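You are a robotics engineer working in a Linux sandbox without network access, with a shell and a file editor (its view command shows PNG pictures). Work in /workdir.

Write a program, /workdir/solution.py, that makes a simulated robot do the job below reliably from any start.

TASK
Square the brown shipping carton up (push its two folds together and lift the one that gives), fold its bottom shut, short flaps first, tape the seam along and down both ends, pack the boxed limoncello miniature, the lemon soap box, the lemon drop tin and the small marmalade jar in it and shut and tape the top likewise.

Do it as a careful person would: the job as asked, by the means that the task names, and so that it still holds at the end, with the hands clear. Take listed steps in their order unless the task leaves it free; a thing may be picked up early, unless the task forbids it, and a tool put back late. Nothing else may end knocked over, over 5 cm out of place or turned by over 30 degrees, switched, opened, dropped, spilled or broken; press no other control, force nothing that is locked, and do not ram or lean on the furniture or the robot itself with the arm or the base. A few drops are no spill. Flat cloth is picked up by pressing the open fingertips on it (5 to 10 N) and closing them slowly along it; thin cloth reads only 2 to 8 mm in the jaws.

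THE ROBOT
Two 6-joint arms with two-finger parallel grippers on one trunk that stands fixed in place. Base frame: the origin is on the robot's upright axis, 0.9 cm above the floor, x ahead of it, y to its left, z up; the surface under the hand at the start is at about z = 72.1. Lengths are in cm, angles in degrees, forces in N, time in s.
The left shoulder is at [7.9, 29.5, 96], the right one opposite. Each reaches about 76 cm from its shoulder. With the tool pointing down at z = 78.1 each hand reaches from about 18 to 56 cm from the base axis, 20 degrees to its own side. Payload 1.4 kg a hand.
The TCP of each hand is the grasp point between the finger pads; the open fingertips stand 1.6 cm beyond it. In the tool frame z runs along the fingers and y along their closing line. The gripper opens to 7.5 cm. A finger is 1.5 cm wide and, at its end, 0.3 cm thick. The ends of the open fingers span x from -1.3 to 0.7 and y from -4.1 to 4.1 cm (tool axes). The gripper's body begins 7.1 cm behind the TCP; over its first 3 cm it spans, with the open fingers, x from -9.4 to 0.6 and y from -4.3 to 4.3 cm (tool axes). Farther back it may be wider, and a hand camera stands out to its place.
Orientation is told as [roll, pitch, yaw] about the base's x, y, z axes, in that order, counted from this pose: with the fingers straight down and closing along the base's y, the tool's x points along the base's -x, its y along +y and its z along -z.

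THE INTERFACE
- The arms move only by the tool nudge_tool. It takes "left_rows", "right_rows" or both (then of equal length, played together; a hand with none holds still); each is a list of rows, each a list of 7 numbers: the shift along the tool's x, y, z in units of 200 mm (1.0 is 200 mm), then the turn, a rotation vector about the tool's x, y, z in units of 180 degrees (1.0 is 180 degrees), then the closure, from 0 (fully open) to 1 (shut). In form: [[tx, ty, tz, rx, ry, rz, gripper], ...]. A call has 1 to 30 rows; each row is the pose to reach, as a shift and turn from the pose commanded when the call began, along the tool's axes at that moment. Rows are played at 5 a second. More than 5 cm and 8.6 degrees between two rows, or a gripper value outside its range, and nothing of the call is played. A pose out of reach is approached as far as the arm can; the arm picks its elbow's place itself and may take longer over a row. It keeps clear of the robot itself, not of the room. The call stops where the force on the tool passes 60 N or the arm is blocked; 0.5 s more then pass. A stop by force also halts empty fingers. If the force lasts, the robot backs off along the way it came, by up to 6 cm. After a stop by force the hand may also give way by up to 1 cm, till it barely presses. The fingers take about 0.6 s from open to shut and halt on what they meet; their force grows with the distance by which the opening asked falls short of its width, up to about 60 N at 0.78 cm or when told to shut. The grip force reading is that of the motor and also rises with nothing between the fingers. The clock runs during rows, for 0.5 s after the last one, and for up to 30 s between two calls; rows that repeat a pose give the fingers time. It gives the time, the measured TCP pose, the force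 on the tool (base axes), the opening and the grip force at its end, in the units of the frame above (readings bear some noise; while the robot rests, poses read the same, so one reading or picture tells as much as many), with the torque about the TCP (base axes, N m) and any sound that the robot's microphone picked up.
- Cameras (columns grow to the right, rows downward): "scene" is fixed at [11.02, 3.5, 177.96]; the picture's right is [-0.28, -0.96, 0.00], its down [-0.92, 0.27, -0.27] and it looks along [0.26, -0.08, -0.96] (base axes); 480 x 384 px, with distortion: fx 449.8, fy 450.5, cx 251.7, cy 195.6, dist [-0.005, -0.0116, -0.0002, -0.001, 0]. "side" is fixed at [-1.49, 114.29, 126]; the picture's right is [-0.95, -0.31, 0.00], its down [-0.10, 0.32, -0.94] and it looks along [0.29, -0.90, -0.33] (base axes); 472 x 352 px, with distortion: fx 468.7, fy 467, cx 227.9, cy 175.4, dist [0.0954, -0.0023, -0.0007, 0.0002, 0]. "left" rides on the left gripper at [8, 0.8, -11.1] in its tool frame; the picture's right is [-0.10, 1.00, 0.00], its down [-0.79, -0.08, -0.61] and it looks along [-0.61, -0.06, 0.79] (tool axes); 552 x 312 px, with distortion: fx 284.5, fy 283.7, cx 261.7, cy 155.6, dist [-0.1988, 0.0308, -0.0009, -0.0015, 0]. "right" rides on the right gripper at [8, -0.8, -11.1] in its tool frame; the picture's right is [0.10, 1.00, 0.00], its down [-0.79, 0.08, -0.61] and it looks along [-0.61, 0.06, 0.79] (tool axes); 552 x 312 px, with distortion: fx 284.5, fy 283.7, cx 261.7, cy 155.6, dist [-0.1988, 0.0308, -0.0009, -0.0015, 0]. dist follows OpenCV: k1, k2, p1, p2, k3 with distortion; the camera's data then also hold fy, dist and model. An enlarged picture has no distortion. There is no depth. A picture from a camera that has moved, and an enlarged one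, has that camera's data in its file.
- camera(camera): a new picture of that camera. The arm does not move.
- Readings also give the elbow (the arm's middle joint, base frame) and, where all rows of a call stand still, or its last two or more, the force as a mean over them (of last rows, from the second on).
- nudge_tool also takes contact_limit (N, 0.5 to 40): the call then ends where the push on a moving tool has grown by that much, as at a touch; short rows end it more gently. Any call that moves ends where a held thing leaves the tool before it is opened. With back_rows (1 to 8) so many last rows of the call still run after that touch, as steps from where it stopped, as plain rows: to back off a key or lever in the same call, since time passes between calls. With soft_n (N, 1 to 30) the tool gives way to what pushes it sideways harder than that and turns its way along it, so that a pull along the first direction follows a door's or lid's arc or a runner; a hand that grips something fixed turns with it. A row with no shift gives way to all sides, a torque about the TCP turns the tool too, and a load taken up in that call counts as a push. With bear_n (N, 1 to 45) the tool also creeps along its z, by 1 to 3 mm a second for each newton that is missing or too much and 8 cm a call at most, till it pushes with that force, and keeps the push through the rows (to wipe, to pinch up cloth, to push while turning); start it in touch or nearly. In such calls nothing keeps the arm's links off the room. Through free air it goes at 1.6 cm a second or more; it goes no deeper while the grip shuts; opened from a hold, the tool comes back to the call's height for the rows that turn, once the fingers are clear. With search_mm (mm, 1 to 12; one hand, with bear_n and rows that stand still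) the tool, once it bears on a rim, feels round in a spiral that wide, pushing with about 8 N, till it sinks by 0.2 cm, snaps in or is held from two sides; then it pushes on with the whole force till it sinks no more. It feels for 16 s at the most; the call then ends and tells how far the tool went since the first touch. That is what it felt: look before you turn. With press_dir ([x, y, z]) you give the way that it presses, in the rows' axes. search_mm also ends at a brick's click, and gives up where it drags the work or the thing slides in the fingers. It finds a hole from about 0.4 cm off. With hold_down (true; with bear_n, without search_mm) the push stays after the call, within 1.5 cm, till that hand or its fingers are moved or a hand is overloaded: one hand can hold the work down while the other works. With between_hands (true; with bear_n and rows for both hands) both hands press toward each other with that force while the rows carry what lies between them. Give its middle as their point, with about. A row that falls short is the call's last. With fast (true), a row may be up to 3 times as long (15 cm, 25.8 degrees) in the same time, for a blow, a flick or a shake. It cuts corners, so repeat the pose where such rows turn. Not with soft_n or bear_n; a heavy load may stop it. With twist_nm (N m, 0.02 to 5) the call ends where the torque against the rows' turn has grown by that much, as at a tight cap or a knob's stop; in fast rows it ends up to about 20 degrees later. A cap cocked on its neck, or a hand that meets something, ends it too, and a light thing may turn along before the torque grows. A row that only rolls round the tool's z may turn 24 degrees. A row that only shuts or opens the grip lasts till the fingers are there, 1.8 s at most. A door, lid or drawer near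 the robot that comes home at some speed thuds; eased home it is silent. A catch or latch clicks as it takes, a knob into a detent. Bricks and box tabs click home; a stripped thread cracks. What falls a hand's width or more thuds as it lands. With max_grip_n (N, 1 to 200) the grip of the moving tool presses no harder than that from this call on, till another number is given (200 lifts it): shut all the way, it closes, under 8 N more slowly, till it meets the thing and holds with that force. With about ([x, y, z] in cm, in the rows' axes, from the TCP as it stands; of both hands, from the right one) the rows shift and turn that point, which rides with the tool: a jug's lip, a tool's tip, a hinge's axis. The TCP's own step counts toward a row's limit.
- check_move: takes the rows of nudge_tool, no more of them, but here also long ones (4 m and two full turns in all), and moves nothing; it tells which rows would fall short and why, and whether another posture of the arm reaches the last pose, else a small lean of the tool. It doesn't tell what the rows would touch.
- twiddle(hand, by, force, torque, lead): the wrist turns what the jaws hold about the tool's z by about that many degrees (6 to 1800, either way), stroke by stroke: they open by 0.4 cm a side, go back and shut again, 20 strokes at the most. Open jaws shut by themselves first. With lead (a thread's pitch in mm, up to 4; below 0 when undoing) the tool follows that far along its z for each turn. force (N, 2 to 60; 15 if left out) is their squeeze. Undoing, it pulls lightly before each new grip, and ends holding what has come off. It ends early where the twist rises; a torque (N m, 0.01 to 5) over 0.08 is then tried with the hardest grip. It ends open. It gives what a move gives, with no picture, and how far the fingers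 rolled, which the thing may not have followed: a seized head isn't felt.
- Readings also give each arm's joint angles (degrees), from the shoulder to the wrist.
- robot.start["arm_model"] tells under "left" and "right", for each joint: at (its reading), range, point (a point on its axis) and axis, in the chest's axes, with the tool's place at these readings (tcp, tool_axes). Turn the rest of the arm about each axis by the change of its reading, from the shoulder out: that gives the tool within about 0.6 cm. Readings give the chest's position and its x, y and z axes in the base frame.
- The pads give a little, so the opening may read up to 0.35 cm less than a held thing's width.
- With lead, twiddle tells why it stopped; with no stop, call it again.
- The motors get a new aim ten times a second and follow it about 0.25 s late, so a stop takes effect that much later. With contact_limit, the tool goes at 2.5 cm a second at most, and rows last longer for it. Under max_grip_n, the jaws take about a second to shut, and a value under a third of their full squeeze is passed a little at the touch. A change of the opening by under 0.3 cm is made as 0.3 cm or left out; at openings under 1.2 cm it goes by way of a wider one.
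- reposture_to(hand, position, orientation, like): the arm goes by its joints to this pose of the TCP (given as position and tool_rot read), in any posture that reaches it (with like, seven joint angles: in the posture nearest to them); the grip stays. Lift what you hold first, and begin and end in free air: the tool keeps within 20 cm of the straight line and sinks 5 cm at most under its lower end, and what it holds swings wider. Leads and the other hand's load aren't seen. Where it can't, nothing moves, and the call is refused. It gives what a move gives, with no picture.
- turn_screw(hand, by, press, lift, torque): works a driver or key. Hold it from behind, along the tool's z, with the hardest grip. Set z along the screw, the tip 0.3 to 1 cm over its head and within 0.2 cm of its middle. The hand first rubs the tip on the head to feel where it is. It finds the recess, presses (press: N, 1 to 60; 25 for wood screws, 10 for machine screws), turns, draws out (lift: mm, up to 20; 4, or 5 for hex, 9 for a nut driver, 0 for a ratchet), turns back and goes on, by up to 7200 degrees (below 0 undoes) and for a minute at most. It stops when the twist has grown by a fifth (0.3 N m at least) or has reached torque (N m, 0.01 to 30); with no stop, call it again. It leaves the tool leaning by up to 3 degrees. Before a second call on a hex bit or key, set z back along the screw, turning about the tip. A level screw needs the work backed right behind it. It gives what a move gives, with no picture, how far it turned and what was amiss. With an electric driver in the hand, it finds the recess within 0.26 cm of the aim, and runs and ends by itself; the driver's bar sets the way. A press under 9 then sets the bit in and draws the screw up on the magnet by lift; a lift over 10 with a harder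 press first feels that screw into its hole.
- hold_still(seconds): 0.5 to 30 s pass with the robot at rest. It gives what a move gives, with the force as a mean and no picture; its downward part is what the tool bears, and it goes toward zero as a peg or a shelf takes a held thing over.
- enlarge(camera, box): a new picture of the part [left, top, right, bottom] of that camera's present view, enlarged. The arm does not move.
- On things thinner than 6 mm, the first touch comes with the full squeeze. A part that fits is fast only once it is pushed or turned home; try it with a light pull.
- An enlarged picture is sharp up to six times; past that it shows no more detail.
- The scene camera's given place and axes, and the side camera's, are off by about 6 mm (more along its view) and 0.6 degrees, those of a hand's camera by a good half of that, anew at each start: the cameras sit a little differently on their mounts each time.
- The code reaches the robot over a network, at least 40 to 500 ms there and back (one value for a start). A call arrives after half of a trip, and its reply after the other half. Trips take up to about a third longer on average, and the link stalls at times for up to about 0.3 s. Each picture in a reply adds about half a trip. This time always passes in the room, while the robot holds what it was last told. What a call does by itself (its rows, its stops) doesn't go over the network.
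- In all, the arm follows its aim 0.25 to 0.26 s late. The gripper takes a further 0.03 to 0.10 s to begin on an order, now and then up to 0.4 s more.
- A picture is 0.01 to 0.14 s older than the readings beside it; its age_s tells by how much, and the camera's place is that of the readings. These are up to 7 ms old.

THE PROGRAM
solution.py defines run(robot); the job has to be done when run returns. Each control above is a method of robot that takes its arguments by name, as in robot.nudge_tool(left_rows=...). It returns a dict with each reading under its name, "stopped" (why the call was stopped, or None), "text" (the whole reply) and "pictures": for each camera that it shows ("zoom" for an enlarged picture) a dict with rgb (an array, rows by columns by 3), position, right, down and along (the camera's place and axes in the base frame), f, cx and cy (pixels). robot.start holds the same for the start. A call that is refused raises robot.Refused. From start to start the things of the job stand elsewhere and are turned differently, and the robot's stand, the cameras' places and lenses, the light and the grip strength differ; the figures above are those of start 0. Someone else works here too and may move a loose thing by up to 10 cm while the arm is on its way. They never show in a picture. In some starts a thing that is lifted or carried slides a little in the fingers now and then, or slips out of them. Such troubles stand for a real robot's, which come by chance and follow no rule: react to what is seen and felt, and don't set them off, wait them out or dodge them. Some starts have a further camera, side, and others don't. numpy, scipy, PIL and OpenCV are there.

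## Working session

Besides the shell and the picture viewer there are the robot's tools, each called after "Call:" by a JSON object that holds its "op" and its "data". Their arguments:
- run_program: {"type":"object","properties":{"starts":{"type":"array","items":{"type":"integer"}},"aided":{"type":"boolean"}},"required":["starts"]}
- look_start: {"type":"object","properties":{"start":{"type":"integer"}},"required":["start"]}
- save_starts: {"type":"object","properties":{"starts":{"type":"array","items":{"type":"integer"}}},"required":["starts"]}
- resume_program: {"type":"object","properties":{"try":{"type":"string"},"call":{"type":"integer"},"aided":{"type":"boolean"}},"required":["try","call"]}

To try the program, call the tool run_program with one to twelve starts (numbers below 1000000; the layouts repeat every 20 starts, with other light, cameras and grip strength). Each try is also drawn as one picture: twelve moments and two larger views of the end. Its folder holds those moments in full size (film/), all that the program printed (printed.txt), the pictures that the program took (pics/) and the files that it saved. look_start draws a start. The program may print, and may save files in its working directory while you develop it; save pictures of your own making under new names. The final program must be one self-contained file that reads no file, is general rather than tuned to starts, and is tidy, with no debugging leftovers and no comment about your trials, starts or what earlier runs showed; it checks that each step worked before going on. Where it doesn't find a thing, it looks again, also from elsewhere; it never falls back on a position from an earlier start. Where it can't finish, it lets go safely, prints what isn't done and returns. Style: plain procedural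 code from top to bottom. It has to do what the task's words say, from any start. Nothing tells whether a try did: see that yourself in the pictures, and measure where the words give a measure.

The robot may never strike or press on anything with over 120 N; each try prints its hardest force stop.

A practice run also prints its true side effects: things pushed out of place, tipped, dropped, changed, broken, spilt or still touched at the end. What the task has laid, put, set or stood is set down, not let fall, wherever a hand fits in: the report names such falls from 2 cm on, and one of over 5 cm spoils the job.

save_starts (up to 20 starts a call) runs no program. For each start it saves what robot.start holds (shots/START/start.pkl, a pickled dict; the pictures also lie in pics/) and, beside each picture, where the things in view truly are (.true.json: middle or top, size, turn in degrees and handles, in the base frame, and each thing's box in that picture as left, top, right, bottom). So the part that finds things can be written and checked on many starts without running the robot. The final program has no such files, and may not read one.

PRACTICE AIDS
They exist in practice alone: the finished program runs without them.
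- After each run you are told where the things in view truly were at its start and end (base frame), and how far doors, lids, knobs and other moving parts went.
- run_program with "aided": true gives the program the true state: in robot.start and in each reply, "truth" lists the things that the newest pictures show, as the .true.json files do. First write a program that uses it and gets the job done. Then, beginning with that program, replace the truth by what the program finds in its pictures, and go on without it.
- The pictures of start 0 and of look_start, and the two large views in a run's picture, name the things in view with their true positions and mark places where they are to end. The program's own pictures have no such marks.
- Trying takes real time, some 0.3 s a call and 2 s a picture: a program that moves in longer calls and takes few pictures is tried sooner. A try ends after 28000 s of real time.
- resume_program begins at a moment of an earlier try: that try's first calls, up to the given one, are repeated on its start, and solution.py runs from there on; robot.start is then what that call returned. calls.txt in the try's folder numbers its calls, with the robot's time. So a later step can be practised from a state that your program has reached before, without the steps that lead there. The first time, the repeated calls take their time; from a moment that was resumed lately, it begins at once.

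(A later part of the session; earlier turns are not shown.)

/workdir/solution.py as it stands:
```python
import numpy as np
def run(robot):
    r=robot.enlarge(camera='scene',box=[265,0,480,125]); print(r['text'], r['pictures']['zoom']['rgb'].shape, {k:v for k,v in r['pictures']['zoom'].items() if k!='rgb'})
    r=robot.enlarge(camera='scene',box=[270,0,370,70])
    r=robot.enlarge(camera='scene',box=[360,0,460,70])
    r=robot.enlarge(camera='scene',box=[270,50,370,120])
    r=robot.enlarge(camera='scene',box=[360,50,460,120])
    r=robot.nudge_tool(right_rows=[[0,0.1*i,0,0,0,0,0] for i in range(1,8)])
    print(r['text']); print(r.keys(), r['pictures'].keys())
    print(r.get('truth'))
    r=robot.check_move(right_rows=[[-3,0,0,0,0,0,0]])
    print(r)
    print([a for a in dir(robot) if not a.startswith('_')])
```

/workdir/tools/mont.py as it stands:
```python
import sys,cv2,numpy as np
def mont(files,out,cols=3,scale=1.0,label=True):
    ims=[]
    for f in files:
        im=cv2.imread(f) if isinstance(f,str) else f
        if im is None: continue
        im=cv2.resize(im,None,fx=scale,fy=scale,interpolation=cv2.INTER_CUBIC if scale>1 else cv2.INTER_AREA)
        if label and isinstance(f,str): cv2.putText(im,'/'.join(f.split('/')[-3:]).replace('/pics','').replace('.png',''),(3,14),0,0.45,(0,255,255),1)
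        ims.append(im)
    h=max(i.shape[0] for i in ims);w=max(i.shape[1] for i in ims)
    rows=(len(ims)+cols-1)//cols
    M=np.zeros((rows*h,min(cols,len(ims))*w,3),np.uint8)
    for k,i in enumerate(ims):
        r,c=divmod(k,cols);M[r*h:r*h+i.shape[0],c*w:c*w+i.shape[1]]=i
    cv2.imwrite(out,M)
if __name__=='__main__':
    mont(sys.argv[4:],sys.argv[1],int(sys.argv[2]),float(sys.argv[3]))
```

```bash
cd /workdir; cat > src/base.py <<'E'
import math

import cv2
import numpy as np
from scipy import ndimage, optimize
from scipy.spatial.transform import Rotation

HANDS = ('left', 'right')
SIDE = {'left': 1.0, 'right': -1.0}
UP = np.array([0.0, 0.0, 1.0])
FINGERS_DOWN = np.diag([-1.0, 1.0, -1.0])
FULL_GAP = 7.5
S = {}


class Failed(Exception):
    """A step could not be done."""


# ---------------------------------------------------------------- poses

def vec(*a):
    return np.array(a, float)


def unit(v):
    v = np.asarray(v, float)
    return v / (np.linalg.norm(v) + 1e-12)


def rot(axis, degrees):
    return cv2.Rodrigues(unit(axis) * math.radians(degrees))[0]


def rotvec(R):
    return np.degrees(Rotation.from_matrix(R).as_rotvec())


def from_rotvec(v):
    return cv2.Rodrigues(np.radians(np.asarray(v, float)))[0]


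def pose(p=(0, 0, 0), R=None):
    T = np.eye(4)
    T[:3, 3] = p
    if R is not None:
        T[:3, :3] = R
    return T


def inv(T):
    return pose(-T[:3, :3].T @ T[:3, 3], T[:3, :3].T)


def at(T, p):
    return np.asarray(p, float) @ T[:3, :3].T + T[:3, 3]


def shifted(T, d):
    return pose(T[:3, 3] + d, T[:3, :3])


def turned(T, point, axis, degrees):
    R = rot(axis, degrees)
    return pose(point + R @ (T[:3, 3] - point), R @ T[:3, :3])


def axes(z, x):
    """Rotation whose z is given and whose x is as near as possible to the given one."""
    z = unit(z)
    x = unit(np.asarray(x, float) - z * np.dot(x, z))
    return np.column_stack([x, np.cross(z, x), z])


def down(yaw=0.0):
    return rot(UP, yaw) @ FINGERS_DOWN


def heading(v):
    return math.degrees(math.atan2(v[1], v[0]))


def toward(degrees):
    return vec(math.cos(math.radians(degrees)), math.sin(math.radians(degrees)), 0)


def wrap(a, period=360.0):
    return (a + period / 2) % period - period / 2


def between(A, B, t):
    return pose(A[:3, 3] * (1 - t) + B[:3, 3] * t, A[:3, :3] @ from_rotvec(t * rotvec(A[:3, :3].T @ B[:3, :3])))


def apart(A, B):
    return np.linalg.norm(A[:3, 3] - B[:3, 3]), np.linalg.norm(rotvec(A[:3, :3].T @ B[:3, :3]))


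# ---------------------------------------------------------------- the arms

JOINT_RANGE = np.array([[-148, 173], [-88, 118], [2, 175], [-88, 88], [2, 178], [-118, 118]], float)
UPPER_ARM, FOREARM, ELBOW_OFFSET, WRIST_LINK = 26.4, 25.22, 13.76, 7.4
WRIST_IN_TOOL = vec(-4.4, 0, -16.63)


def solve_arm(hand, T):
    """Joint angles, the least room to a joint's end (degrees) and the joints' places for a tool pose."""
    foot = vec(6, 30 * SIDE[hand], 96)
    wrist = at(T, WRIST_IN_TOOL)
    azimuth = heading(wrist - foot)
    out = toward(azimuth)
    across = vec(-out[1], out[0], 0)
    z = T[:3, 2]
    lean = math.degrees(math.asin(max(-1.0, min(1.0, z @ across))))
    pitch = math.degrees(math.atan2(z @ out, z[2])) % 360
    link = out * math.sin(math.radians(pitch)) + UP * math.cos(math.radians(pitch))
    shoulder = foot + 2 * out
    bend = wrist - WRIST_LINK * link
    r, h = (bend - shoulder) @ out, bend[2] - shoulder[2]
    span = math.hypot(r, h)
    c = (span ** 2 - UPPER_ARM ** 2 - FOREARM ** 2) / (2 * UPPER_ARM * FOREARM)
    knee = math.acos(max(-1.0, min(1.0, c)))
    lift = math.atan2(r, h) - math.atan2(FOREARM * math.sin(knee), UPPER_ARM + FOREARM * math.cos(knee))
    elbow = shoulder + UPPER_ARM * (out * math.sin(lift) + UP * math.sin(lift))
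    j2, j3 = math.degrees(lift), math.degrees(knee) + ELBOW_OFFSET
    back = out * math.cos(math.radians(pitch)) - UP * math.sin(math.radians(pitch))
    roll = -math.degrees(math.atan2(back @ T[:3, 1], back @ T[:3, 0]))
    side = SIDE[hand]
    q = vec(-side * azimuth, j2, j3, pitch - j2 - j3, 90 + side * lean, -side * roll)
    room = min((q - JOINT_RANGE[:, 0]).min(), (JOINT_RANGE[:, 1] - q).min(), 6 * (UPPER_ARM + FOREARM - span))
    return q, room, np.array([shoulder, elbow, bend, wrist])


def note(reply):
    """Keeps the readings of a reply."""
    if 'left_position' in reply:
        S['reading'] = reply
    return reply


def measured(hand):
    r = S['reading']
    turn = Rotation.from_euler('xyz', r[hand + '_tool_rot'], degrees=True).as_matrix()
    return pose(r[hand + '_position'], turn @ FINGERS_DOWN)


def gap(hand):
    return S['reading'][hand + '_finger_gap']


def force(hand):
    return np.array(S['reading'][hand + '_force'], float)


def play(paths, gaps=None, **options):
    """Plays tool poses (base frame, five a second); gives the reason if the robot stopped early."""
    count = max(len(p) for p in paths.values())
    gaps = gaps or {}
    for first in range(0, count, 30):
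        rows = {}
        for hand, path in paths.items():
            start = inv(S['aim'][hand])
            wanted = np.broadcast_to(gaps.get(hand, S['gap'][hand]), count)
            rows[hand + '_rows'] = []
            for i in range(first, min(first + 30, count)):
                T = path[min(i, len(path) - 1)]
                step = start @ T
                rows[hand + '_rows'].append([float(v) for v in (*step[:3, 3] / 20, *rotvec(step[:3, :3]) / 180,
                                                                np.clip(1 - wanted[i] / FULL_GAP, 0, 1))])
            S['aim'][hand], S['gap'][hand] = T, float(wanted[i])
        reply = note(S['robot'].nudge_tool(**rows, **options))
        if reply['stopped']:
            for hand in paths:
                S['aim'][hand] = measured(hand)
            return reply['stopped']
    return None


def move(speed=15.0, turn_speed=40.0, gaps=None, wait=0, options=None, **goals):
    """Takes one hand or both together along straight lines through the given poses."""
    goals = {hand: g if isinstance(g, list) else [g] for hand, g in goals.items()}
    paths = {hand: [] for hand in goals}
    last = {hand: S['aim'][hand] for hand in goals}
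    for k in range(max(len(g) for g in goals.values())):
        ends = {hand: g[min(k, len(g) - 1)] for hand, g in goals.items()}
        lengths = [apart(last[hand], ends[hand]) for hand in goals]
        n = max(1, *(math.ceil(max(d * 5 / speed, a * 5 / turn_speed) - 1e-6) for d, a in lengths))
        for hand in goals:
            paths[hand] += [between(last[hand], ends[hand], (i + 1) / n) for i in range(n)]
        last = ends
    for hand in goals:
        paths[hand] += [last[hand]] * wait
    return play(paths, gaps, **(options or {}))


def grip(wait=3, options=None, **gaps):
    return play({hand: [S['aim'][hand]] * wait for hand in gaps}, gaps, **(options or {}))


def begin(robot):
    S.clear()
    S['robot'] = robot
    note(robot.start)
    S['aim'] = {hand: measured(hand) for hand in HANDS}
    S['gap'] = {hand: FULL_GAP for hand in HANDS}

E
cat > src/dev.py <<'E'
# ---------------------------------------------------------------- development aids
import pickle, time, os
np.set_printoptions(precision=2, suppress=True, linewidth=200)
TRUTH = {}


class Spy:
    def __init__(self, robot):
        self.r = robot; self.start = robot.start; self.Refused = robot.Refused; self.n = 0; self.log = []
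        self.keep(robot.start)
    def keep(self, reply):
        for t in reply.get('truth') or []:
            TRUTH[t['name'].replace('brown shipping ', '')] = dict(t, call=self.n)
    def __getattr__(self, name):
        def call(**k):
            self.n += 1
            reply = getattr(self.r, name)(**k)
            self.keep(reply)
            if name in ('nudge_tool', 'hold_still', 'reposture_to'):
                extra = [l for l in reply['text'].split('\n') if not l.startswith(('clock', 'left_', 'right_', 'chest', 'left joints', 'right joints'))]
                if extra: print('   [%d]' % self.n, ' | '.join(extra))
            return reply
        return call


def show(tag, *hands):
    for h in hands or HANDS:
        M, A = measured(h), S['aim'][h]
        print('[%d] %s %s pos' % (S['robot'].n, tag, h[0]), M[:3, 3], 'err', M[:3, 3] - A[:3, 3], 'rot', np.round(rotvec(M[:3, :3] @ A[:3, :3].T), 1), 'F', force(h), 'T', S['reading'][h + '_torque'], 'gap', gap(h), S['reading'][h + '_finger_force'])


def raw_project(c, P):
    d = np.asarray(P, float) - c['position']
    z = d @ c['along']
    return vec(c['cx'] + c['f'] * (d @ c['right']) / z, c['cy'] + c['f'] * (d @ c['down']) / z), z


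def peek(cam, centre, radius):
    c = S['cams'][cam]
    (u, v), z = raw_project(c, centre)
    h, w = c['shape']
    a = min(c['f'] * radius / z, w / 2); b = a * h / w
    u = np.clip(u, a, w - a); v = np.clip(v, b, h - b)
    return S['robot'].enlarge(camera=cam, box=[int(u - a), int(v - b), int(u + a), int(v + b)])['pictures']['zoom']


def tstate(tag=''):
    n = S['robot'].n
    out = []
    for k, t in TRUTH.items():
        if t['call'] != n: continue
        if k in ('carton', 'blue tape gun'): out.append('%s %s yaw %s tilt %s' % (k, t['centre'], t.get('yaw'), t.get('tilt')))
        elif 'now' in t: out.append('%s=%g' % (''.join(w[0] if i else w[:2] for i, w in enumerate(k.split()[1:3])), t['now']))
    print('[%d] %s truth:' % (n, tag), '; '.join(out))


def checkpoint(name):
    note(S['robot'].hold_still(seconds=0.5))
    pickle.dump(({k: v for k, v in S.items() if k != 'robot'}, TRUTH, S['robot'].n), open('ck_%s.pkl' % name, 'wb'))
    print('CHECKPOINT', name, 'call', S['robot'].n, 'clock', S['reading']['clock'])


def dev_begin(robot, state=None):
    spy = Spy(robot)
    if state and robot.start['clock'] > 0:
        import base64, zlib
        s, t, n = pickle.loads(zlib.decompress(base64.b64decode(state)))
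        S.clear(); S.update(s); TRUTH.update(t); spy.n = n; S['robot'] = spy
        note(robot.start)
    else:
        begin(spy)
        S['cams'] = {k: dict({a: b for a, b in p.items() if a != 'rgb'}, shape=p['rgb'].shape[:2]) for k, p in robot.start['pictures'].items()}
    return spy

E
cat > tools/build.py <<'E'
"""build.py exp/x.py [checkpoint.pkl]: solution.py = library + experiment"""
import sys,base64,zlib,re
exp=open(sys.argv[1]).read()
m=re.match(r'#use (.*)',exp)
parts=m.group(1).split() if m else ['base','dev']
out=''.join(open(f'/workdir/src/{p}.py').read()+'\n' for p in parts)
state=repr(base64.b64encode(zlib.compress(open(sys.argv[2],'rb').read())).decode()) if len(sys.argv)>2 else 'None'
out+=f'STATE = {state}\n'+exp
compile(out,'solution.py','exec')
open('/workdir/solution.py','w').write(out)
E
python3 - <<'E'
import pickle
exec(open('/workdir/src/base.py').read())
np.set_printoptions(precision=2,suppress=True)
for s in (0,5):
    st=pickle.load(open(f'/workdir/shots/{s}/start.pkl','rb')); S['reading']=st
    for h in HANDS: print(solve_arm(h,measured(h))[:2], st[h+'_joint angles'])
# test against the model
rng=np.random.default_rng(0)
for h in HANDS:
  m=st['arm_model'][h]
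  for k in range(4):
    q=np.array(m['at'])+rng.uniform(-40,40,7)*[1,1,0,1,1,1,1]
    T=pose(m['tcp'],np.array(m['tool_axes']).T)
    for j in range(6,-1,-1):
        if j!=2: T=turned(T,np.array(m['point'][j]),m['axis'][j],q[j]-m['at'][j])
    T=shifted(T,[0,0,96]); print(h,solve_arm(h,T)[0]-np.delete(q,2))
E
cat > exp/e1.py <<'E'
def run(robot):
    robot=dev_begin(robot)
    t0=time.time()
    move(right=pose([40,-48,92],down(-20)))
    show('a','right'); print(time.time()-t0)
    robot.camera(camera='right'); print(TRUTH.get('blue tape gun'))
    g=np.array(TRUTH['blue tape gun']['centre'])
    move(right=pose([25,-25,105],down(0)));show('b','right')
    peek('scene',g,20); peek('side',g,20)
    ax=toward(TRUTH['blue tape gun']['yaw'])
    if ax[0]<0: ax=-ax
    peek('scene',g+ax*10,9); peek('side',g+ax*10,9)
    head=g+ax*11
    for d,yaw in (([0,0,0],0),([0,0,0],-60),([0,0,0],50)):
        R=down(yaw); T=pose(head+[0,0,7]-R[:,0]*(-1),R)
        out=unit((head-[6,-30,0])*[1,1,0])
        T=turned(T,T[:3,3],np.cross(out,UP),30)
        print(solve_arm('right',T)[:2])
        move(right=[shifted(T,[0,0,8]),T]);show('c','right')
        robot.camera(camera='right')
    print(time.time()-t0)
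E
python3 tools/build.py exp/e1.py
```

```text
(array([14.25, 10.83, 87.48, 81.71, 89.68, 14.25]), np.float64(6.293039691339743)) [14.3, 10.9, 0.0, 87.5, 81.7, 89.7, 14.2]
(array([34.43, 21.5 , 82.31, 75.93, 89.81, 34.23]), np.float64(12.0685014979762)) [34.4, 21.5, 0.0, 82.3, 76.0, 89.7, 34.2]
(array([-27.62,   5.85, 103.3 ,  70.89,  90.36, -27.62]), np.float64(17.11021391514761)) [-27.7, 5.8, 0.0, 103.3, 70.9, 90.3, -27.6]
(array([21.09, 21.06, 89.49, 69.56, 89.74, 20.99]), np.float64(18.436414209733)) [21.0, 20.9, 0.0, 89.6, 69.5, 89.7, 21.0]
left [-0.    0.01 -0.03  0.02  0.01 -0.01]
left [-0.    0.01 -0.   -0.01  0.01 -0.  ]
left [-0.    0.01 -0.01  0.01  0.   -0.  ]
left [ 0.   -0.    0.01  0.    0.01 -0.  ]
right [ 0.    0.01 -0.02  0.02  0.    0.  ]
right [ 0.    0.    0.    0.   -0.    0.01]
right [ 0.   -0.    0.01 -0.   -0.    0.  ]
right [-0.   -0.    0.01 -0.   -0.    0.  ]
```

Call:
{"op": "run_program", "data": {"starts": [1], "aided": true}}

```text
start 1: the program crashed; ended at 2 s after 2 calls; force stops 0; side effects: none; picture: runs/003_start1/film.png
truly, at the start (base frame, cm): brown shipping carton middle [41.6, -38.1, 73.7], turned -108.0 degrees; boxed limoncello miniature middle [50.9, -1.6, 76.3], turned 24.0 degrees; brown shipping carton inside top [37.3, -36.7, 81.4], turned -108.0 degrees; lemon soap box middle [54.2, -10.1, 75.9], turned 24.0 degrees; lemon drop tin middle [42.3, 7.2, 75.9], turned 21.0 degrees; small marmalade jar middle [51.4, 10.7, 76.3], turned 21.0 degrees; brown shipping carton left bottom flap middle [34.6, -32.1, 74.3], turned to 0.0 degrees (shut 90.0, open 0.0); brown shipping carton front bottom flap middle [33.1, -35.3, 73.7], turned to 0.0 degrees (shut 90.0, open 0.0); brown shipping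 carton left wall middle [42.7, -34.7, 74.3], turned to 2.0 degrees (shut 90.0, open 0.0); brown shipping carton back bottom flap middle [28.5, -49.5, 74.6], turned to 0.0 degrees (shut 90.0, open 0.0); brown shipping carton back wall middle [36.9, -52.3, 74.6], turned to 178.0 degrees (shut 90.0, open 0.0); brown shipping carton left top flap middle [50.8, -37.4, 74.3], turned to 0.0 degrees (shut 90.0, open 0.0); brown shipping carton front top flap middle [50.0, -40.8, 73.7], turned to 0.0 degrees (shut 90.0, open 0.0); brown shipping carton right bottom flap middle [27.8, -53.0, 73.9], turned to -0.0 degrees (shut 90.0, open 0.0); brown shipping carton back top flap middle [45.4, -55.1, 74.6], turned to 0.0 degrees (shut 90.0, open 0.0); brown shipping carton right top flap middle [43.9, -58.3, 73.9], turned to -0.0 degrees (shut 90.0, open 0.0)
truly, at the end (base frame, cm): brown shipping carton middle [41.6, -38.1, 73.7], turned -108.0 degrees; boxed limoncello miniature middle [50.9, -1.6, 76.3], turned 24.0 degrees; brown shipping carton inside top [37.3, -36.7, 81.4], turned -108.0 degrees; lemon soap box middle [54.2, -10.1, 75.9], turned 24.0 degrees; lemon drop tin middle [42.3, 7.2, 75.9], turned 21.0 degrees; small marmalade jar middle [51.4, 10.7, 76.3], turned 21.0 degrees; brown shipping carton back wall middle [36.9, -52.3, 74.6], turned to 178.0 degrees (shut 90.0, open 0.0); brown shipping carton back top flap middle [45.4, -55.1, 74.6], turned to 0.0 degrees (shut 90.0, open 0.0); brown shipping carton back bottom flap middle [28.5, -49.5, 74.6], turned to 0.0 degrees (shut 90.0, open 0.0); brown shipping carton right top flap middle [43.9, -58.3, 73.9], turned to -0.0 degrees (shut 90.0, open 0.0); brown shipping carton front top flap middle [50.0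, -40.8, 73.7], turned to 0.0 degrees (shut 90.0, open 0.0); brown shipping carton left wall middle [42.7, -34.7, 74.3], turned to 2.0 degrees (shut 90.0, open 0.0); brown shipping carton right bottom flap middle [27.8, -53.0, 73.9], turned to -0.0 degrees (shut 90.0, open 0.0); brown shipping carton left top flap middle [50.8, -37.4, 74.3], turned to 0.0 degrees (shut 90.0, open 0.0); brown shipping carton front bottom flap middle [33.1, -35.3, 73.7], turned to 0.0 degrees (shut 90.0, open 0.0); brown shipping carton left bottom flap middle [34.6, -32.1, 74.3], turned to 0.0 degrees (shut 90.0, open 0.0)
truly, parts that move: brown shipping carton left bottom flap turns from 90 (shut) to 0 (open) degrees: 0 at the start, 0 to 0 on the way, 0 at the end; brown shipping carton front bottom flap turns from 90 (shut) to 0 (open) degrees: 0 at the start, 0 to 0 on the way, 0 at the end; brown shipping carton left wall turns from 90 (shut) to 0 (open) degrees: 2 at the start, 2 to 2 on the way, 2 at the end; brown shipping carton back bottom flap turns from 90 (shut) to 0 (open) degrees: 0 at the start, 0 to 0 on the way, 0 at the end; brown shipping carton back wall turns from 90 (shut) to 0 (open) degrees: 178 at the start, 178 to 178 on the way, 178 at the end; brown shipping carton left top flap turns from 90 (shut) to 0 (open) degrees: 0 at the start, 0 to 0 on the way, 0 at the end; brown shipping carton front top flap turns from 90 (shut) to 0 (open) degrees: 0 at the start, 0 to 0 on the way, 0 at the end; brown shipping carton right bottom flap turns from 90 (shut) to 0 (open) degrees: -0 at the start, -0 to -0 on the way, -0 at the end
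[1] a r pos [ 40.11 -48.24  92.19] err [ 0.11 -0.24  0.19] rot [-0.3 -0.6  0.6] F [-3.6  1.8 -1.2] T [-0.02, -0.02, 0.06] gap 7.51 0.1
0.9938464164733887
None
Traceback (most recent call last):
  File "solution.py", line 290, in run
    g=np.array(TRUTH['blue tape gun']['centre'])
               ~~~~~^^^^^^^^^^^^^^^^^
KeyError: 'blue tape gun'
```

```bash
cd /workdir; grep -o '{"name": "blue tape gun[^}]*}' shots/*/pics/*.true.json; python3 - <<'E'
import pickle,numpy as np
st=pickle.load(open('/workdir/shots/1/start.pkl','rb'));c=st['pictures']['scene']
for u,v in ((125,305),(85,278),(138,340)):
    d=c['along']+c['right']*(u-c['cx'])/c['f']+c['down']*(v-c['cy'])/c['f']
    print(c['position']+d*(78-c['position'][2])/d[2])
E
cat > exp/e1.py <<'E'
def run(robot):
    robot=dev_begin(robot)
    t0=time.time()
    g=np.array(TRUTH['blue tape gun']['centre'])
    move(right=pose([30,-20,100],down(0)),left=pose([30,20,100],down(0)));show('b','right')
    peek('scene',g,20); peek('side',g,20); print(TRUTH['blue tape gun'])
    ax=toward(TRUTH['blue tape gun']['yaw'])
    peek('scene',g+ax*10,9); peek('side',g+ax*10,9)
    head=g+ax*11
    for d,yaw,tilt in (([0,0,0],-45,25),([0,0,0],-100,25),([0,0,0],20,25),([-12,0,5],-45,0),([-3,6,-3],-60,45)):
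        R=down(yaw); T=pose(head+d+[0,0,8]-R[:,0]*(1),R)
        out=unit((head-[6,-30,0])*[1,1,0])
        T=turned(T,T[:3,3],np.cross(out,UP),tilt)
        print(solve_arm('right',T)[:2])
        move(right=[shifted(T,[0,0,8]),T]);show('c','right')
        robot.camera(camera='right')
    print(time.time()-t0)
E
python3 tools/build.py exp/e1.py
```

```text
shots/2/pics/000_left.true.json:{"name": "blue tape gun", "centre": [34.9, -72.0, 75.3], "size": [30.7, 12.5, 5.8], "yaw": -5.0, "tilt": 0, "foot_top_z": [72.4, 78.2], "handles": [[25.5, -73.0, 75.3]]}
shots/2/pics/000_right.true.json:{"name": "blue tape gun", "centre": [34.9, -72.0, 75.3], "size": [30.7, 12.5, 5.8], "yaw": -5.0, "tilt": 0, "foot_top_z": [72.4, 78.2], "handles": [[25.5, -73.0, 75.3]], "box": [-38, -40, 84, 142]}
shots/2/pics/000_scene.true.json:{"name": "blue tape gun", "centre": [34.9, -72.0, 75.3], "size": [30.7, 12.5, 5.8], "yaw": -5.0, "tilt": 0, "foot_top_z": [72.4, 78.2], "handles": [[25.5, -73.0, 75.3]], "box": [236, 22, 279, 48]}
shots/2/pics/000_side.true.json:{"name": "blue tape gun", "centre": [34.9, -72.0, 75.3], "size": [30.7, 12.5, 5.8], "yaw": -5.0, "tilt": 0, "foot_top_z": [72.4, 78.2], "handles": [[25.5, -73.0, 75.3]], "box": [166, 106, 266, 134]}
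[ 42.79093422 -71.18556038  78.        ]
[ 25.81737181 -75.96175581  78.        ]
[ 55.12683371 -75.33730122  78.        ]
```

Call:
{"op": "run_program", "data": {"starts": [2], "aided": true}}

```text
start 2: the program ran to its end; ended at 18 s after 15 calls; force stops 0; side effects: none; picture: runs/004_start2/film.png
truly, at the start (base frame, cm): brown shipping carton middle [34.8, -30.2, 72.5], turned -95.0 degrees; boxed limoncello miniature middle [58.3, -7.5, 75.1], turned 59.0 degrees; brown shipping carton inside top [30.3, -29.8, 80.2], turned -95.0 degrees; lemon soap box middle [64.9, -11.9, 74.7], turned 59.0 degrees; lemon drop tin middle [47.7, -5.9, 74.6], turned 56.0 degrees; small marmalade jar middle [52.9, 1.8, 75.1], turned 56.0 degrees; brown shipping carton back wall middle [33.5, -45.1, 73.4], turned to 178.0 degrees (shut 90.0, open 0.0); brown shipping carton back bottom flap middle [24.6, -44.3, 73.4], turned to 0.0 degrees (shut 90.0, open 0.0); brown shipping carton back top flap middle [42.3, -45.9, 73.4], turned to 0.0 degrees (shut 90.0, open 0.0); brown shipping carton left wall middle [35.1, -26.7, 73.2], turned to 2.0 degrees (shut 90.0, open 0.0); brown shipping carton front bottom flap middle [25.9, -29.4, 72.5], turned to 0.0 degrees (shut 90.0, open 0.0); brown shipping carton front top flap middle [43.6, -30.9, 72.5], turned to 0.0 degrees (shut 90.0, open 0.0); brown shipping carton left bottom flap middle [26.6, -25.9, 73.2], turned to 0.0 degrees (shut 90.0, open 0.0); brown shipping carton left top flap middle [43.5, -27.4, 73.2], turned to 0.0 degrees (shut 90.0, open 0.0); blue tape gun middle [34.9, -72.0, 75.3], turned -5.0 degrees; order board middle [56.8, -6.4, 72.7], turned 56.0 degrees
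truly, at the end (base frame, cm): brown shipping carton middle [34.8, -30.2, 72.5], turned -95.0 degrees; boxed limoncello miniature middle [58.3, -7.5, 75.1], turned 59.0 degrees; brown shipping carton inside top [30.3, -29.8, 80.2], turned -95.0 degrees; lemon soap box middle [64.9, -11.9, 74.7], turned 59.0 degrees; lemon drop tin middle [47.7, -5.9, 74.6], turned 56.0 degrees; small marmalade jar middle [52.9, 1.8, 75.1], turned 56.0 degrees; blue tape gun middle [34.9, -72.0, 75.3], turned -5.0 degrees; brown shipping carton right top flap middle [41.6, -49.3, 72.8], turned to -0.0 degrees (shut 90.0, open 0.0); brown shipping carton right wall middle [33.2, -48.6, 72.8], turned to 2.0 degrees (shut 90.0, open 0.0); brown shipping carton back top flap middle [42.3, -45.9, 73.4], turned to 0.0 degrees (shut 90.0, open 0.0); brown shipping carton back wall middle [33.5, -45.1, 73.4], turned to 178.0 degrees (shut 90.0, open 0.0); brown shipping carton back bottom flap middle [24.6, -44.3, 73.4], turned to 0.0 degrees (shut 90.0, open 0.0); brown shipping carton front top flap middle [43.6, -30.9, 72.5], turned to 0.0 degrees (shut 90.0, open 0.0); brown shipping carton front bottom flap middle [25.9, -29.4, 72.5], turned to 0.0 degrees (shut 90.0, open 0.0); brown shipping carton left top flap middle [43.5, -27.4, 73.2], turned to 0.0 degrees (shut 90.0, open 0.0); brown shipping carton left wall middle [35.1, -26.7, 73.2], turned to 2.0 degrees (shut 90.0, open 0.0)
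truly, parts that move: brown shipping carton back wall turns from 90 (shut) to 0 (open) degrees: 178 at the start, 178 to 178 on the way, 178 at the end; brown shipping carton back bottom flap turns from 90 (shut) to 0 (open) degrees: 0 at the start, 0 to 0 on the way, 0 at the end; brown shipping carton back top flap turns from 90 (shut) to 0 (open) degrees: 0 at the start, 0 to 0 on the way, 0 at the end; brown shipping carton left wall turns from 90 (shut) to 0 (open) degrees: 2 at the start, 2 to 2 on the way, 2 at the end; brown shipping carton front bottom flap turns from 90 (shut) to 0 (open) degrees: 0 at the start, 0 to 0 on the way, 0 at the end; brown shipping carton front top flap turns from 90 (shut) to 0 (open) degrees: 0 at the start, 0 to 0 on the way, 0 at the end; brown shipping carton left bottom flap turns from 90 (shut) to 0 (open) degrees: 0 at the start, 0 to 0 on the way, 0 at the end; brown shipping carton left top flap turns from 90 (shut) to 0 (open) degrees: 0 at the start, 0 to 0 on the way, 0 at the end
[1] b r pos [ 29.96 -19.91  99.94] err [-0.04  0.09 -0.06] rot [ 0.5 -0.2  0. ] F [-3.5 -1.4 -3.1] T [0.06, -0.03, 0.01] gap 7.49 0.0
{'name': 'blue tape gun', 'centre': [34.9, -72.0, 75.3], 'size': [30.7, 12.5, 5.8], 'yaw': -5.0, 'tilt': 0, 'foot_top_z': [72.4, 78.2], 'handles': [[25.5, -73.0, 75.3]], 'call': 0}
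(array([-46.94,  77.99,  13.76,  63.25,  90.09,  -1.96]), -5.763110643580845)
   [6] right hand out of reach, approached as far as the arm can: row 18 (row 18: the arm can't take that pose from this posture; short by 2.4 cm and 2.0 degrees)
[6] c r pos [ 45.04 -68.48  92.37] err [-1.53  5.19  9.07] rot [0.7 2.2 4.3] F [-2.4  1.9 -0.4] T [-0.02, -0.02, 0.03] gap 7.49 0.1
(array([-51.65,  67.64,  35.75,  51.68,  88.1 ,  48.77]), 5.680581469626489)
   [8] right hand out of reach, approached as far as the arm can: row 1 (row 1: the arm can't take that pose from this posture; short by 0.8 cm and 5.0 degrees)
[8] c r pos [ 44.9  -68.51  92.57] err [-0.78  5.43  9.27] rot [-14.3  17.5  52.5] F [-0.5  1.5  0.2] T [-0.05, -0.02, -0.01] gap 7.49 0.1
(array([-41.83,  62.91,  45.9 ,  46.29,  92.24, -62.33]), 12.095943647086443)
[10] c r pos [ 44.53 -66.83  92.25] err [-2.27  5.79  8.95] rot [-14.3  17.5  52. ] F [-0.4 -1.1  1.3] T [0.01, 0.05, -0.05] gap 7.49 0.1
(array([-55.89,  73.32,  13.76,  92.92,  90.  , -10.89]), -31.605306258641818)
   [12] right hand out of reach, approached as far as the arm can: row 5 (row 5: the arm can't take that pose from this posture; short by 1.3 cm and 5.0 degrees)
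[12] c r pos [ 42.39 -69.39 100.3 ] err [ 7.82  4.28 12.  ] rot [-21.2  12.9  87.3] F [-2.1  1.6 -0.2] T [0.0, -0.01, 0.02] gap 7.49 0.0
(array([-46.27,  41.08, 100.82,  -6.89,  90.62,  13.48]), np.float64(74.18371456948971))
[14] c r pos [ 37.54 -64.16  89.07] err [-5.82  3.66  8.77] rot [-20.7  13.5  86.8] F [0.1 0.4 1.4] T [0.04, 0.04, -0.02] gap 7.49 0.1
14.046917200088501
```

```bash
cd /workdir; python3 tools/mont.py view/a.png 3 1.2 $(ls runs/004_start2/pics/*.png | grep -v 000_)
```

```text
(no output)
```

View /workdir/view/a.png

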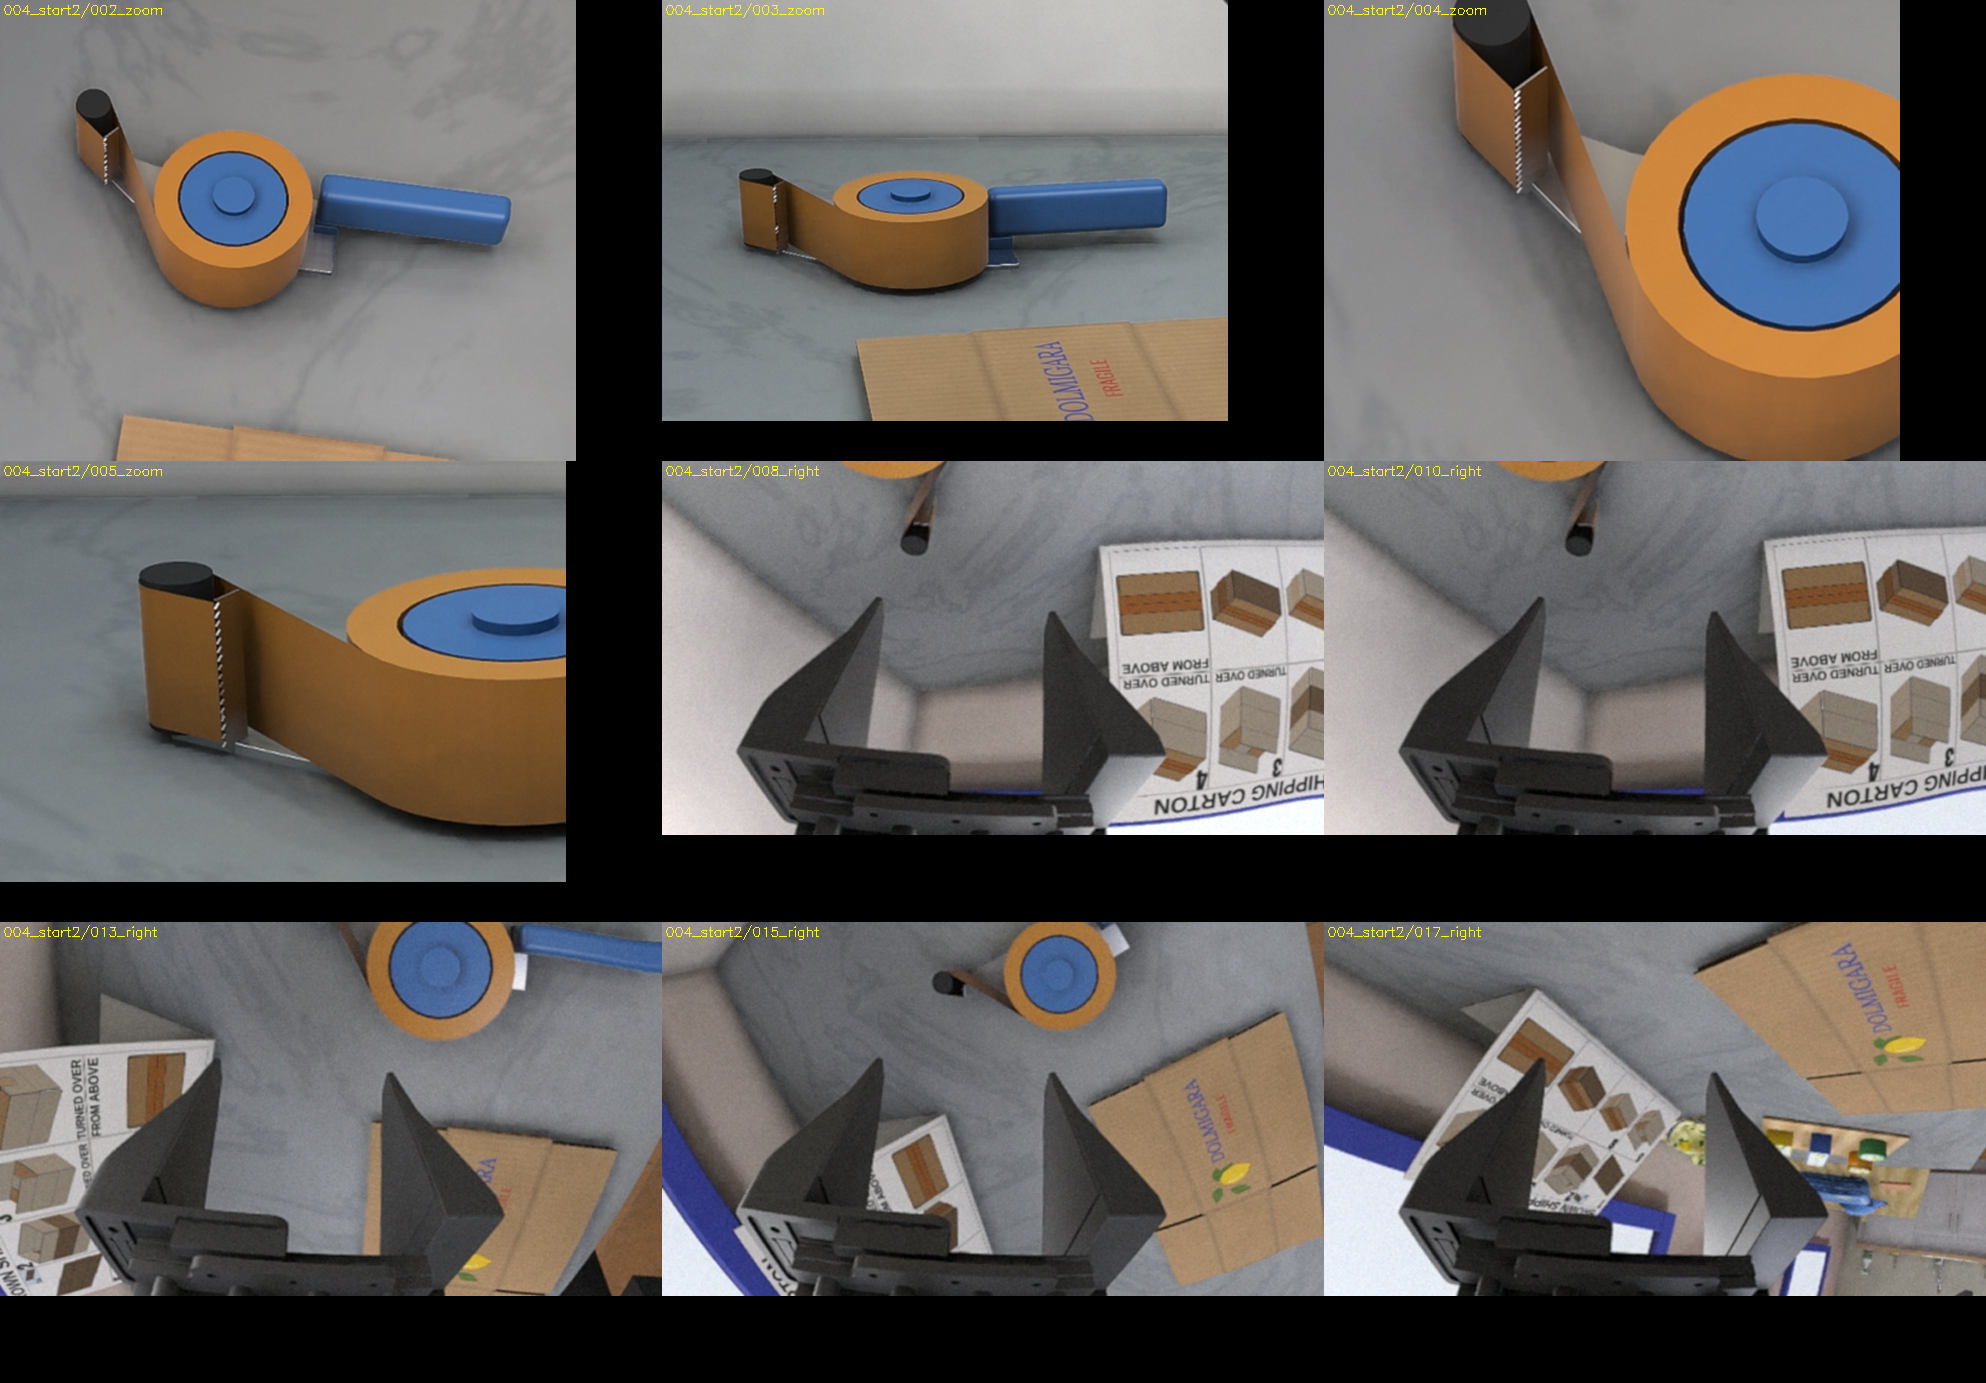

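```bash
cd /workdir; sed -i 's/UP \* math.sin(lift))/UP * math.cos(lift))/' src/base.py; cat > exp/e2.py <<'E'
def run(robot):
    robot=dev_begin(robot)
    c=S['cams']['side']; log=[]
    move(right=pose([30,-40,100],down(0)))
    for yaw,g in ((0,7.5),(-90,7.5),(-90,0),(0,0),(90,0),(90,7.5)):
        R=down(yaw); T=pose(vec(37,25,98)+R[:,0]*4.4,R)
        move(left=T,gaps={'left':g},wait=3);show('c','left')
        z=peek('side',vec(37,25,106),16)
        h=robot.camera(camera='left')['pictures']['left']
        log.append((measured('left'),z,h))
    peek('side',vec(37,25,112),26)
    pickle.dump(log,open('hand_log.pkl','wb'))
E
python3 tools/build.py exp/e2.py
```

```text
(no output)
```

Call:
{"op": "run_program", "data": {"starts": [3]}}

```text
start 3: the program ran to its end; ended at 21 s after 20 calls; force stops 0; side effects: none; picture: runs/005_start3/film.png
truly, at the start (base frame, cm): brown shipping carton middle [37.4, -17.9, 73.1], turned -74.0 degrees; boxed limoncello miniature middle [49.3, 16.1, 75.5], turned -150.0 degrees; brown shipping carton inside top [33.1, -19.1, 80.7], turned -74.0 degrees; lemon soap box middle [45.3, 24.0, 75.1], turned -150.0 degrees; lemon drop tin middle [58.5, 8.6, 75.2], turned -153.0 degrees; small marmalade jar middle [50.0, 4.2, 75.7], turned -153.0 degrees; brown shipping carton left bottom flap middle [28.2, -16.8, 73.7], turned to 0.0 degrees (shut 90.0, open 0.0); brown shipping carton left wall middle [36.4, -14.5, 73.7], turned to 2.0 degrees (shut 90.0, open 0.0); brown shipping carton front bottom flap middle [28.8, -20.3, 73.1], turned to 0.0 degrees (shut 90.0, open 0.0); brown shipping carton left top flap middle [44.6, -12.1, 73.7], turned to 0.0 degrees (shut 90.0, open 0.0);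 brown shipping carton front top flap middle [45.9, -15.4, 73.1], turned to 0.0 degrees (shut 90.0, open 0.0); terracotta tile middle [41.5, 59.3, 73.3], turned -94.0 degrees; brown shipping carton back bottom flap middle [33.0, -34.7, 74.0], turned to 0.0 degrees (shut 90.0, open 0.0); brown shipping carton back wall middle [41.5, -32.3, 74.0], turned to 178.0 degrees (shut 90.0, open 0.0); brown shipping carton back top flap middle [50.0, -29.8, 74.0], turned to 0.0 degrees (shut 90.0, open 0.0); folded blue t-shirt middle [60.8, 57.1, 78.0], turned -94.0 degrees
truly, at the end (base frame, cm): brown shipping carton middle [37.4, -17.9, 73.1], turned -74.0 degrees; boxed limoncello miniature middle [49.3, 16.1, 75.5], turned -150.0 degrees; brown shipping carton inside top [33.1, -19.1, 80.7], turned -74.0 degrees; lemon soap box middle [45.3, 24.0, 75.1], turned -150.0 degrees; lemon drop tin middle [58.5, 8.6, 75.2], turned -153.0 degrees; small marmalade jar middle [50.0, 4.2, 75.7], turned -153.0 degrees; brown shipping carton back bottom flap middle [33.0, -34.7, 74.0], turned to 0.0 degrees (shut 90.0, open 0.0); order board middle [50.2, 14.3, 73.3], turned -153.0 degrees; brown shipping carton back wall middle [41.5, -32.3, 74.0], turned to 178.0 degrees (shut 90.0, open 0.0); blue tape gun middle [38.5, -59.0, 75.8], turned -9.0 degrees; brown shipping carton front bottom flap middle [28.8, -20.3, 73.1], turned to 0.0 degrees (shut 90.0, open 0.0); brown shipping carton back top flap middle [50.0, -29.8, 74.0], turned to 0.0 degrees (shut 90.0, open 0.0); brown shipping carton left bottom flap middle [28.2, -16.8, 73.7], turned to 0.0 degrees (shut 90.0, open 0.0); brown shipping carton left wall middle [36.4, -14.5, 73.7], turned to 2.0 degrees (shut 90.0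, open 0.0); brown shipping carton front top flap middle [45.9, -15.4, 73.1], turned to 0.0 degrees (shut 90.0, open 0.0); brown shipping carton left top flap middle [44.6, -12.1, 73.7], turned to 0.0 degrees (shut 90.0, open 0.0)
truly, parts that move: brown shipping carton left bottom flap turns from 90 (shut) to 0 (open) degrees: 0 at the start, 0 to 0 on the way, 0 at the end; brown shipping carton left wall turns from 90 (shut) to 0 (open) degrees: 2 at the start, 2 to 2 on the way, 2 at the end; brown shipping carton front bottom flap turns from 90 (shut) to 0 (open) degrees: 0 at the start, 0 to 0 on the way, 0 at the end; brown shipping carton left top flap turns from 90 (shut) to 0 (open) degrees: 0 at the start, 0 to 0 on the way, 0 at the end; brown shipping carton front top flap turns from 90 (shut) to 0 (open) degrees: 0 at the start, 0 to 0 on the way, 0 at the end; brown shipping carton back bottom flap turns from 90 (shut) to 0 (open) degrees: 0 at the start, 0 to 0 on the way, 0 at the end; brown shipping carton back wall turns from 90 (shut) to 0 (open) degrees: 178 at the start, 178 to 178 on the way, 178 at the end; brown shipping carton back top flap turns from 90 (shut) to 0 (open) degrees: 0 at the start, 0 to 0 on the way, 0 at the end
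[2] c l pos [32.74 25.1  98.03] err [0.14 0.1  0.03] rot [ 0.1 -0.2  0. ] F [-1.5  1.7 -0.3] T [-0.01, -0.03, -0.03] gap 7.5 0.1
[5] c l pos [37.02 29.29 97.94] err [ 0.02 -0.11 -0.06] rot [0.1 0.4 0.3] F [0.  0.1 0.2] T [0.02, 0.02, 0.0] gap 7.5 0.0
[8] c l pos [36.97 29.32 98.  ] err [-0.03 -0.08  0.  ] rot [ 0.1  0.1 -0.2] F [-0.3 -0.4 -0.7] T [0.02, -0.04, -0.01] gap 0.0 39.7
[11] c l pos [32.63 24.95 97.96] err [ 0.03 -0.05 -0.04] rot [ 0.   0.2 -0.5] F [ 0.6 -0.3 -0.7] T [0.0, 0.01, 0.0] gap 0.0 40.0
[14] c l pos [37.13 20.73 97.93] err [ 0.13  0.13 -0.07] rot [ 0.   0.3 -0.2] F [1.2 0.6 0.9] T [0.02, -0.01, -0.01] gap 0.0 41.0
[17] c l pos [37.11 20.7  97.93] err [ 0.11  0.1  -0.07] rot [0.1 0.4 0.1] F [-0.3  0.6  1.2] T [-0.03, 0.03, 0.01] gap 7.47 0.1
```

```bash
cd /workdir; ls runs/005_start3; python3 - <<'E'
import pickle,sys
exec(open('/workdir/src/base.py').read());exec(open('/workdir/src/dev.py').read())
sys.path.insert(0,'tools');from mont import mont
L=pickle.load(open('runs/005_start3/hand_log.pkl','rb'));ims=[]
for T,z,h in L:
    im=cv2.resize(z['rgb'][:,:,::-1],None,fx=1.35,fy=1.35,interpolation=cv2.INTER_CUBIC)
    im=(255*(im/255.)**0.6).astype(np.uint8)
    for p in [(0,0,0),(0,3.75,1.6),(0,-3.75,1.6),(8,0.8,-11.1),(-4.4,0,-16.63)]+[(x,y,-7.1) for x in(-9.4,0.6) for y in(-4.3,4.3)]:
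        u,_=raw_project(z,at(T,p));cv2.circle(im,tuple(int(a*1.35) for a in u),2,(0,0,255),-1)
    ims.append(im)
mont(ims,'view/a.png',3)
E
```

```text
calls.txt
film
film.png
hand_log.pkl
pics
printed.txt
solution.py
```

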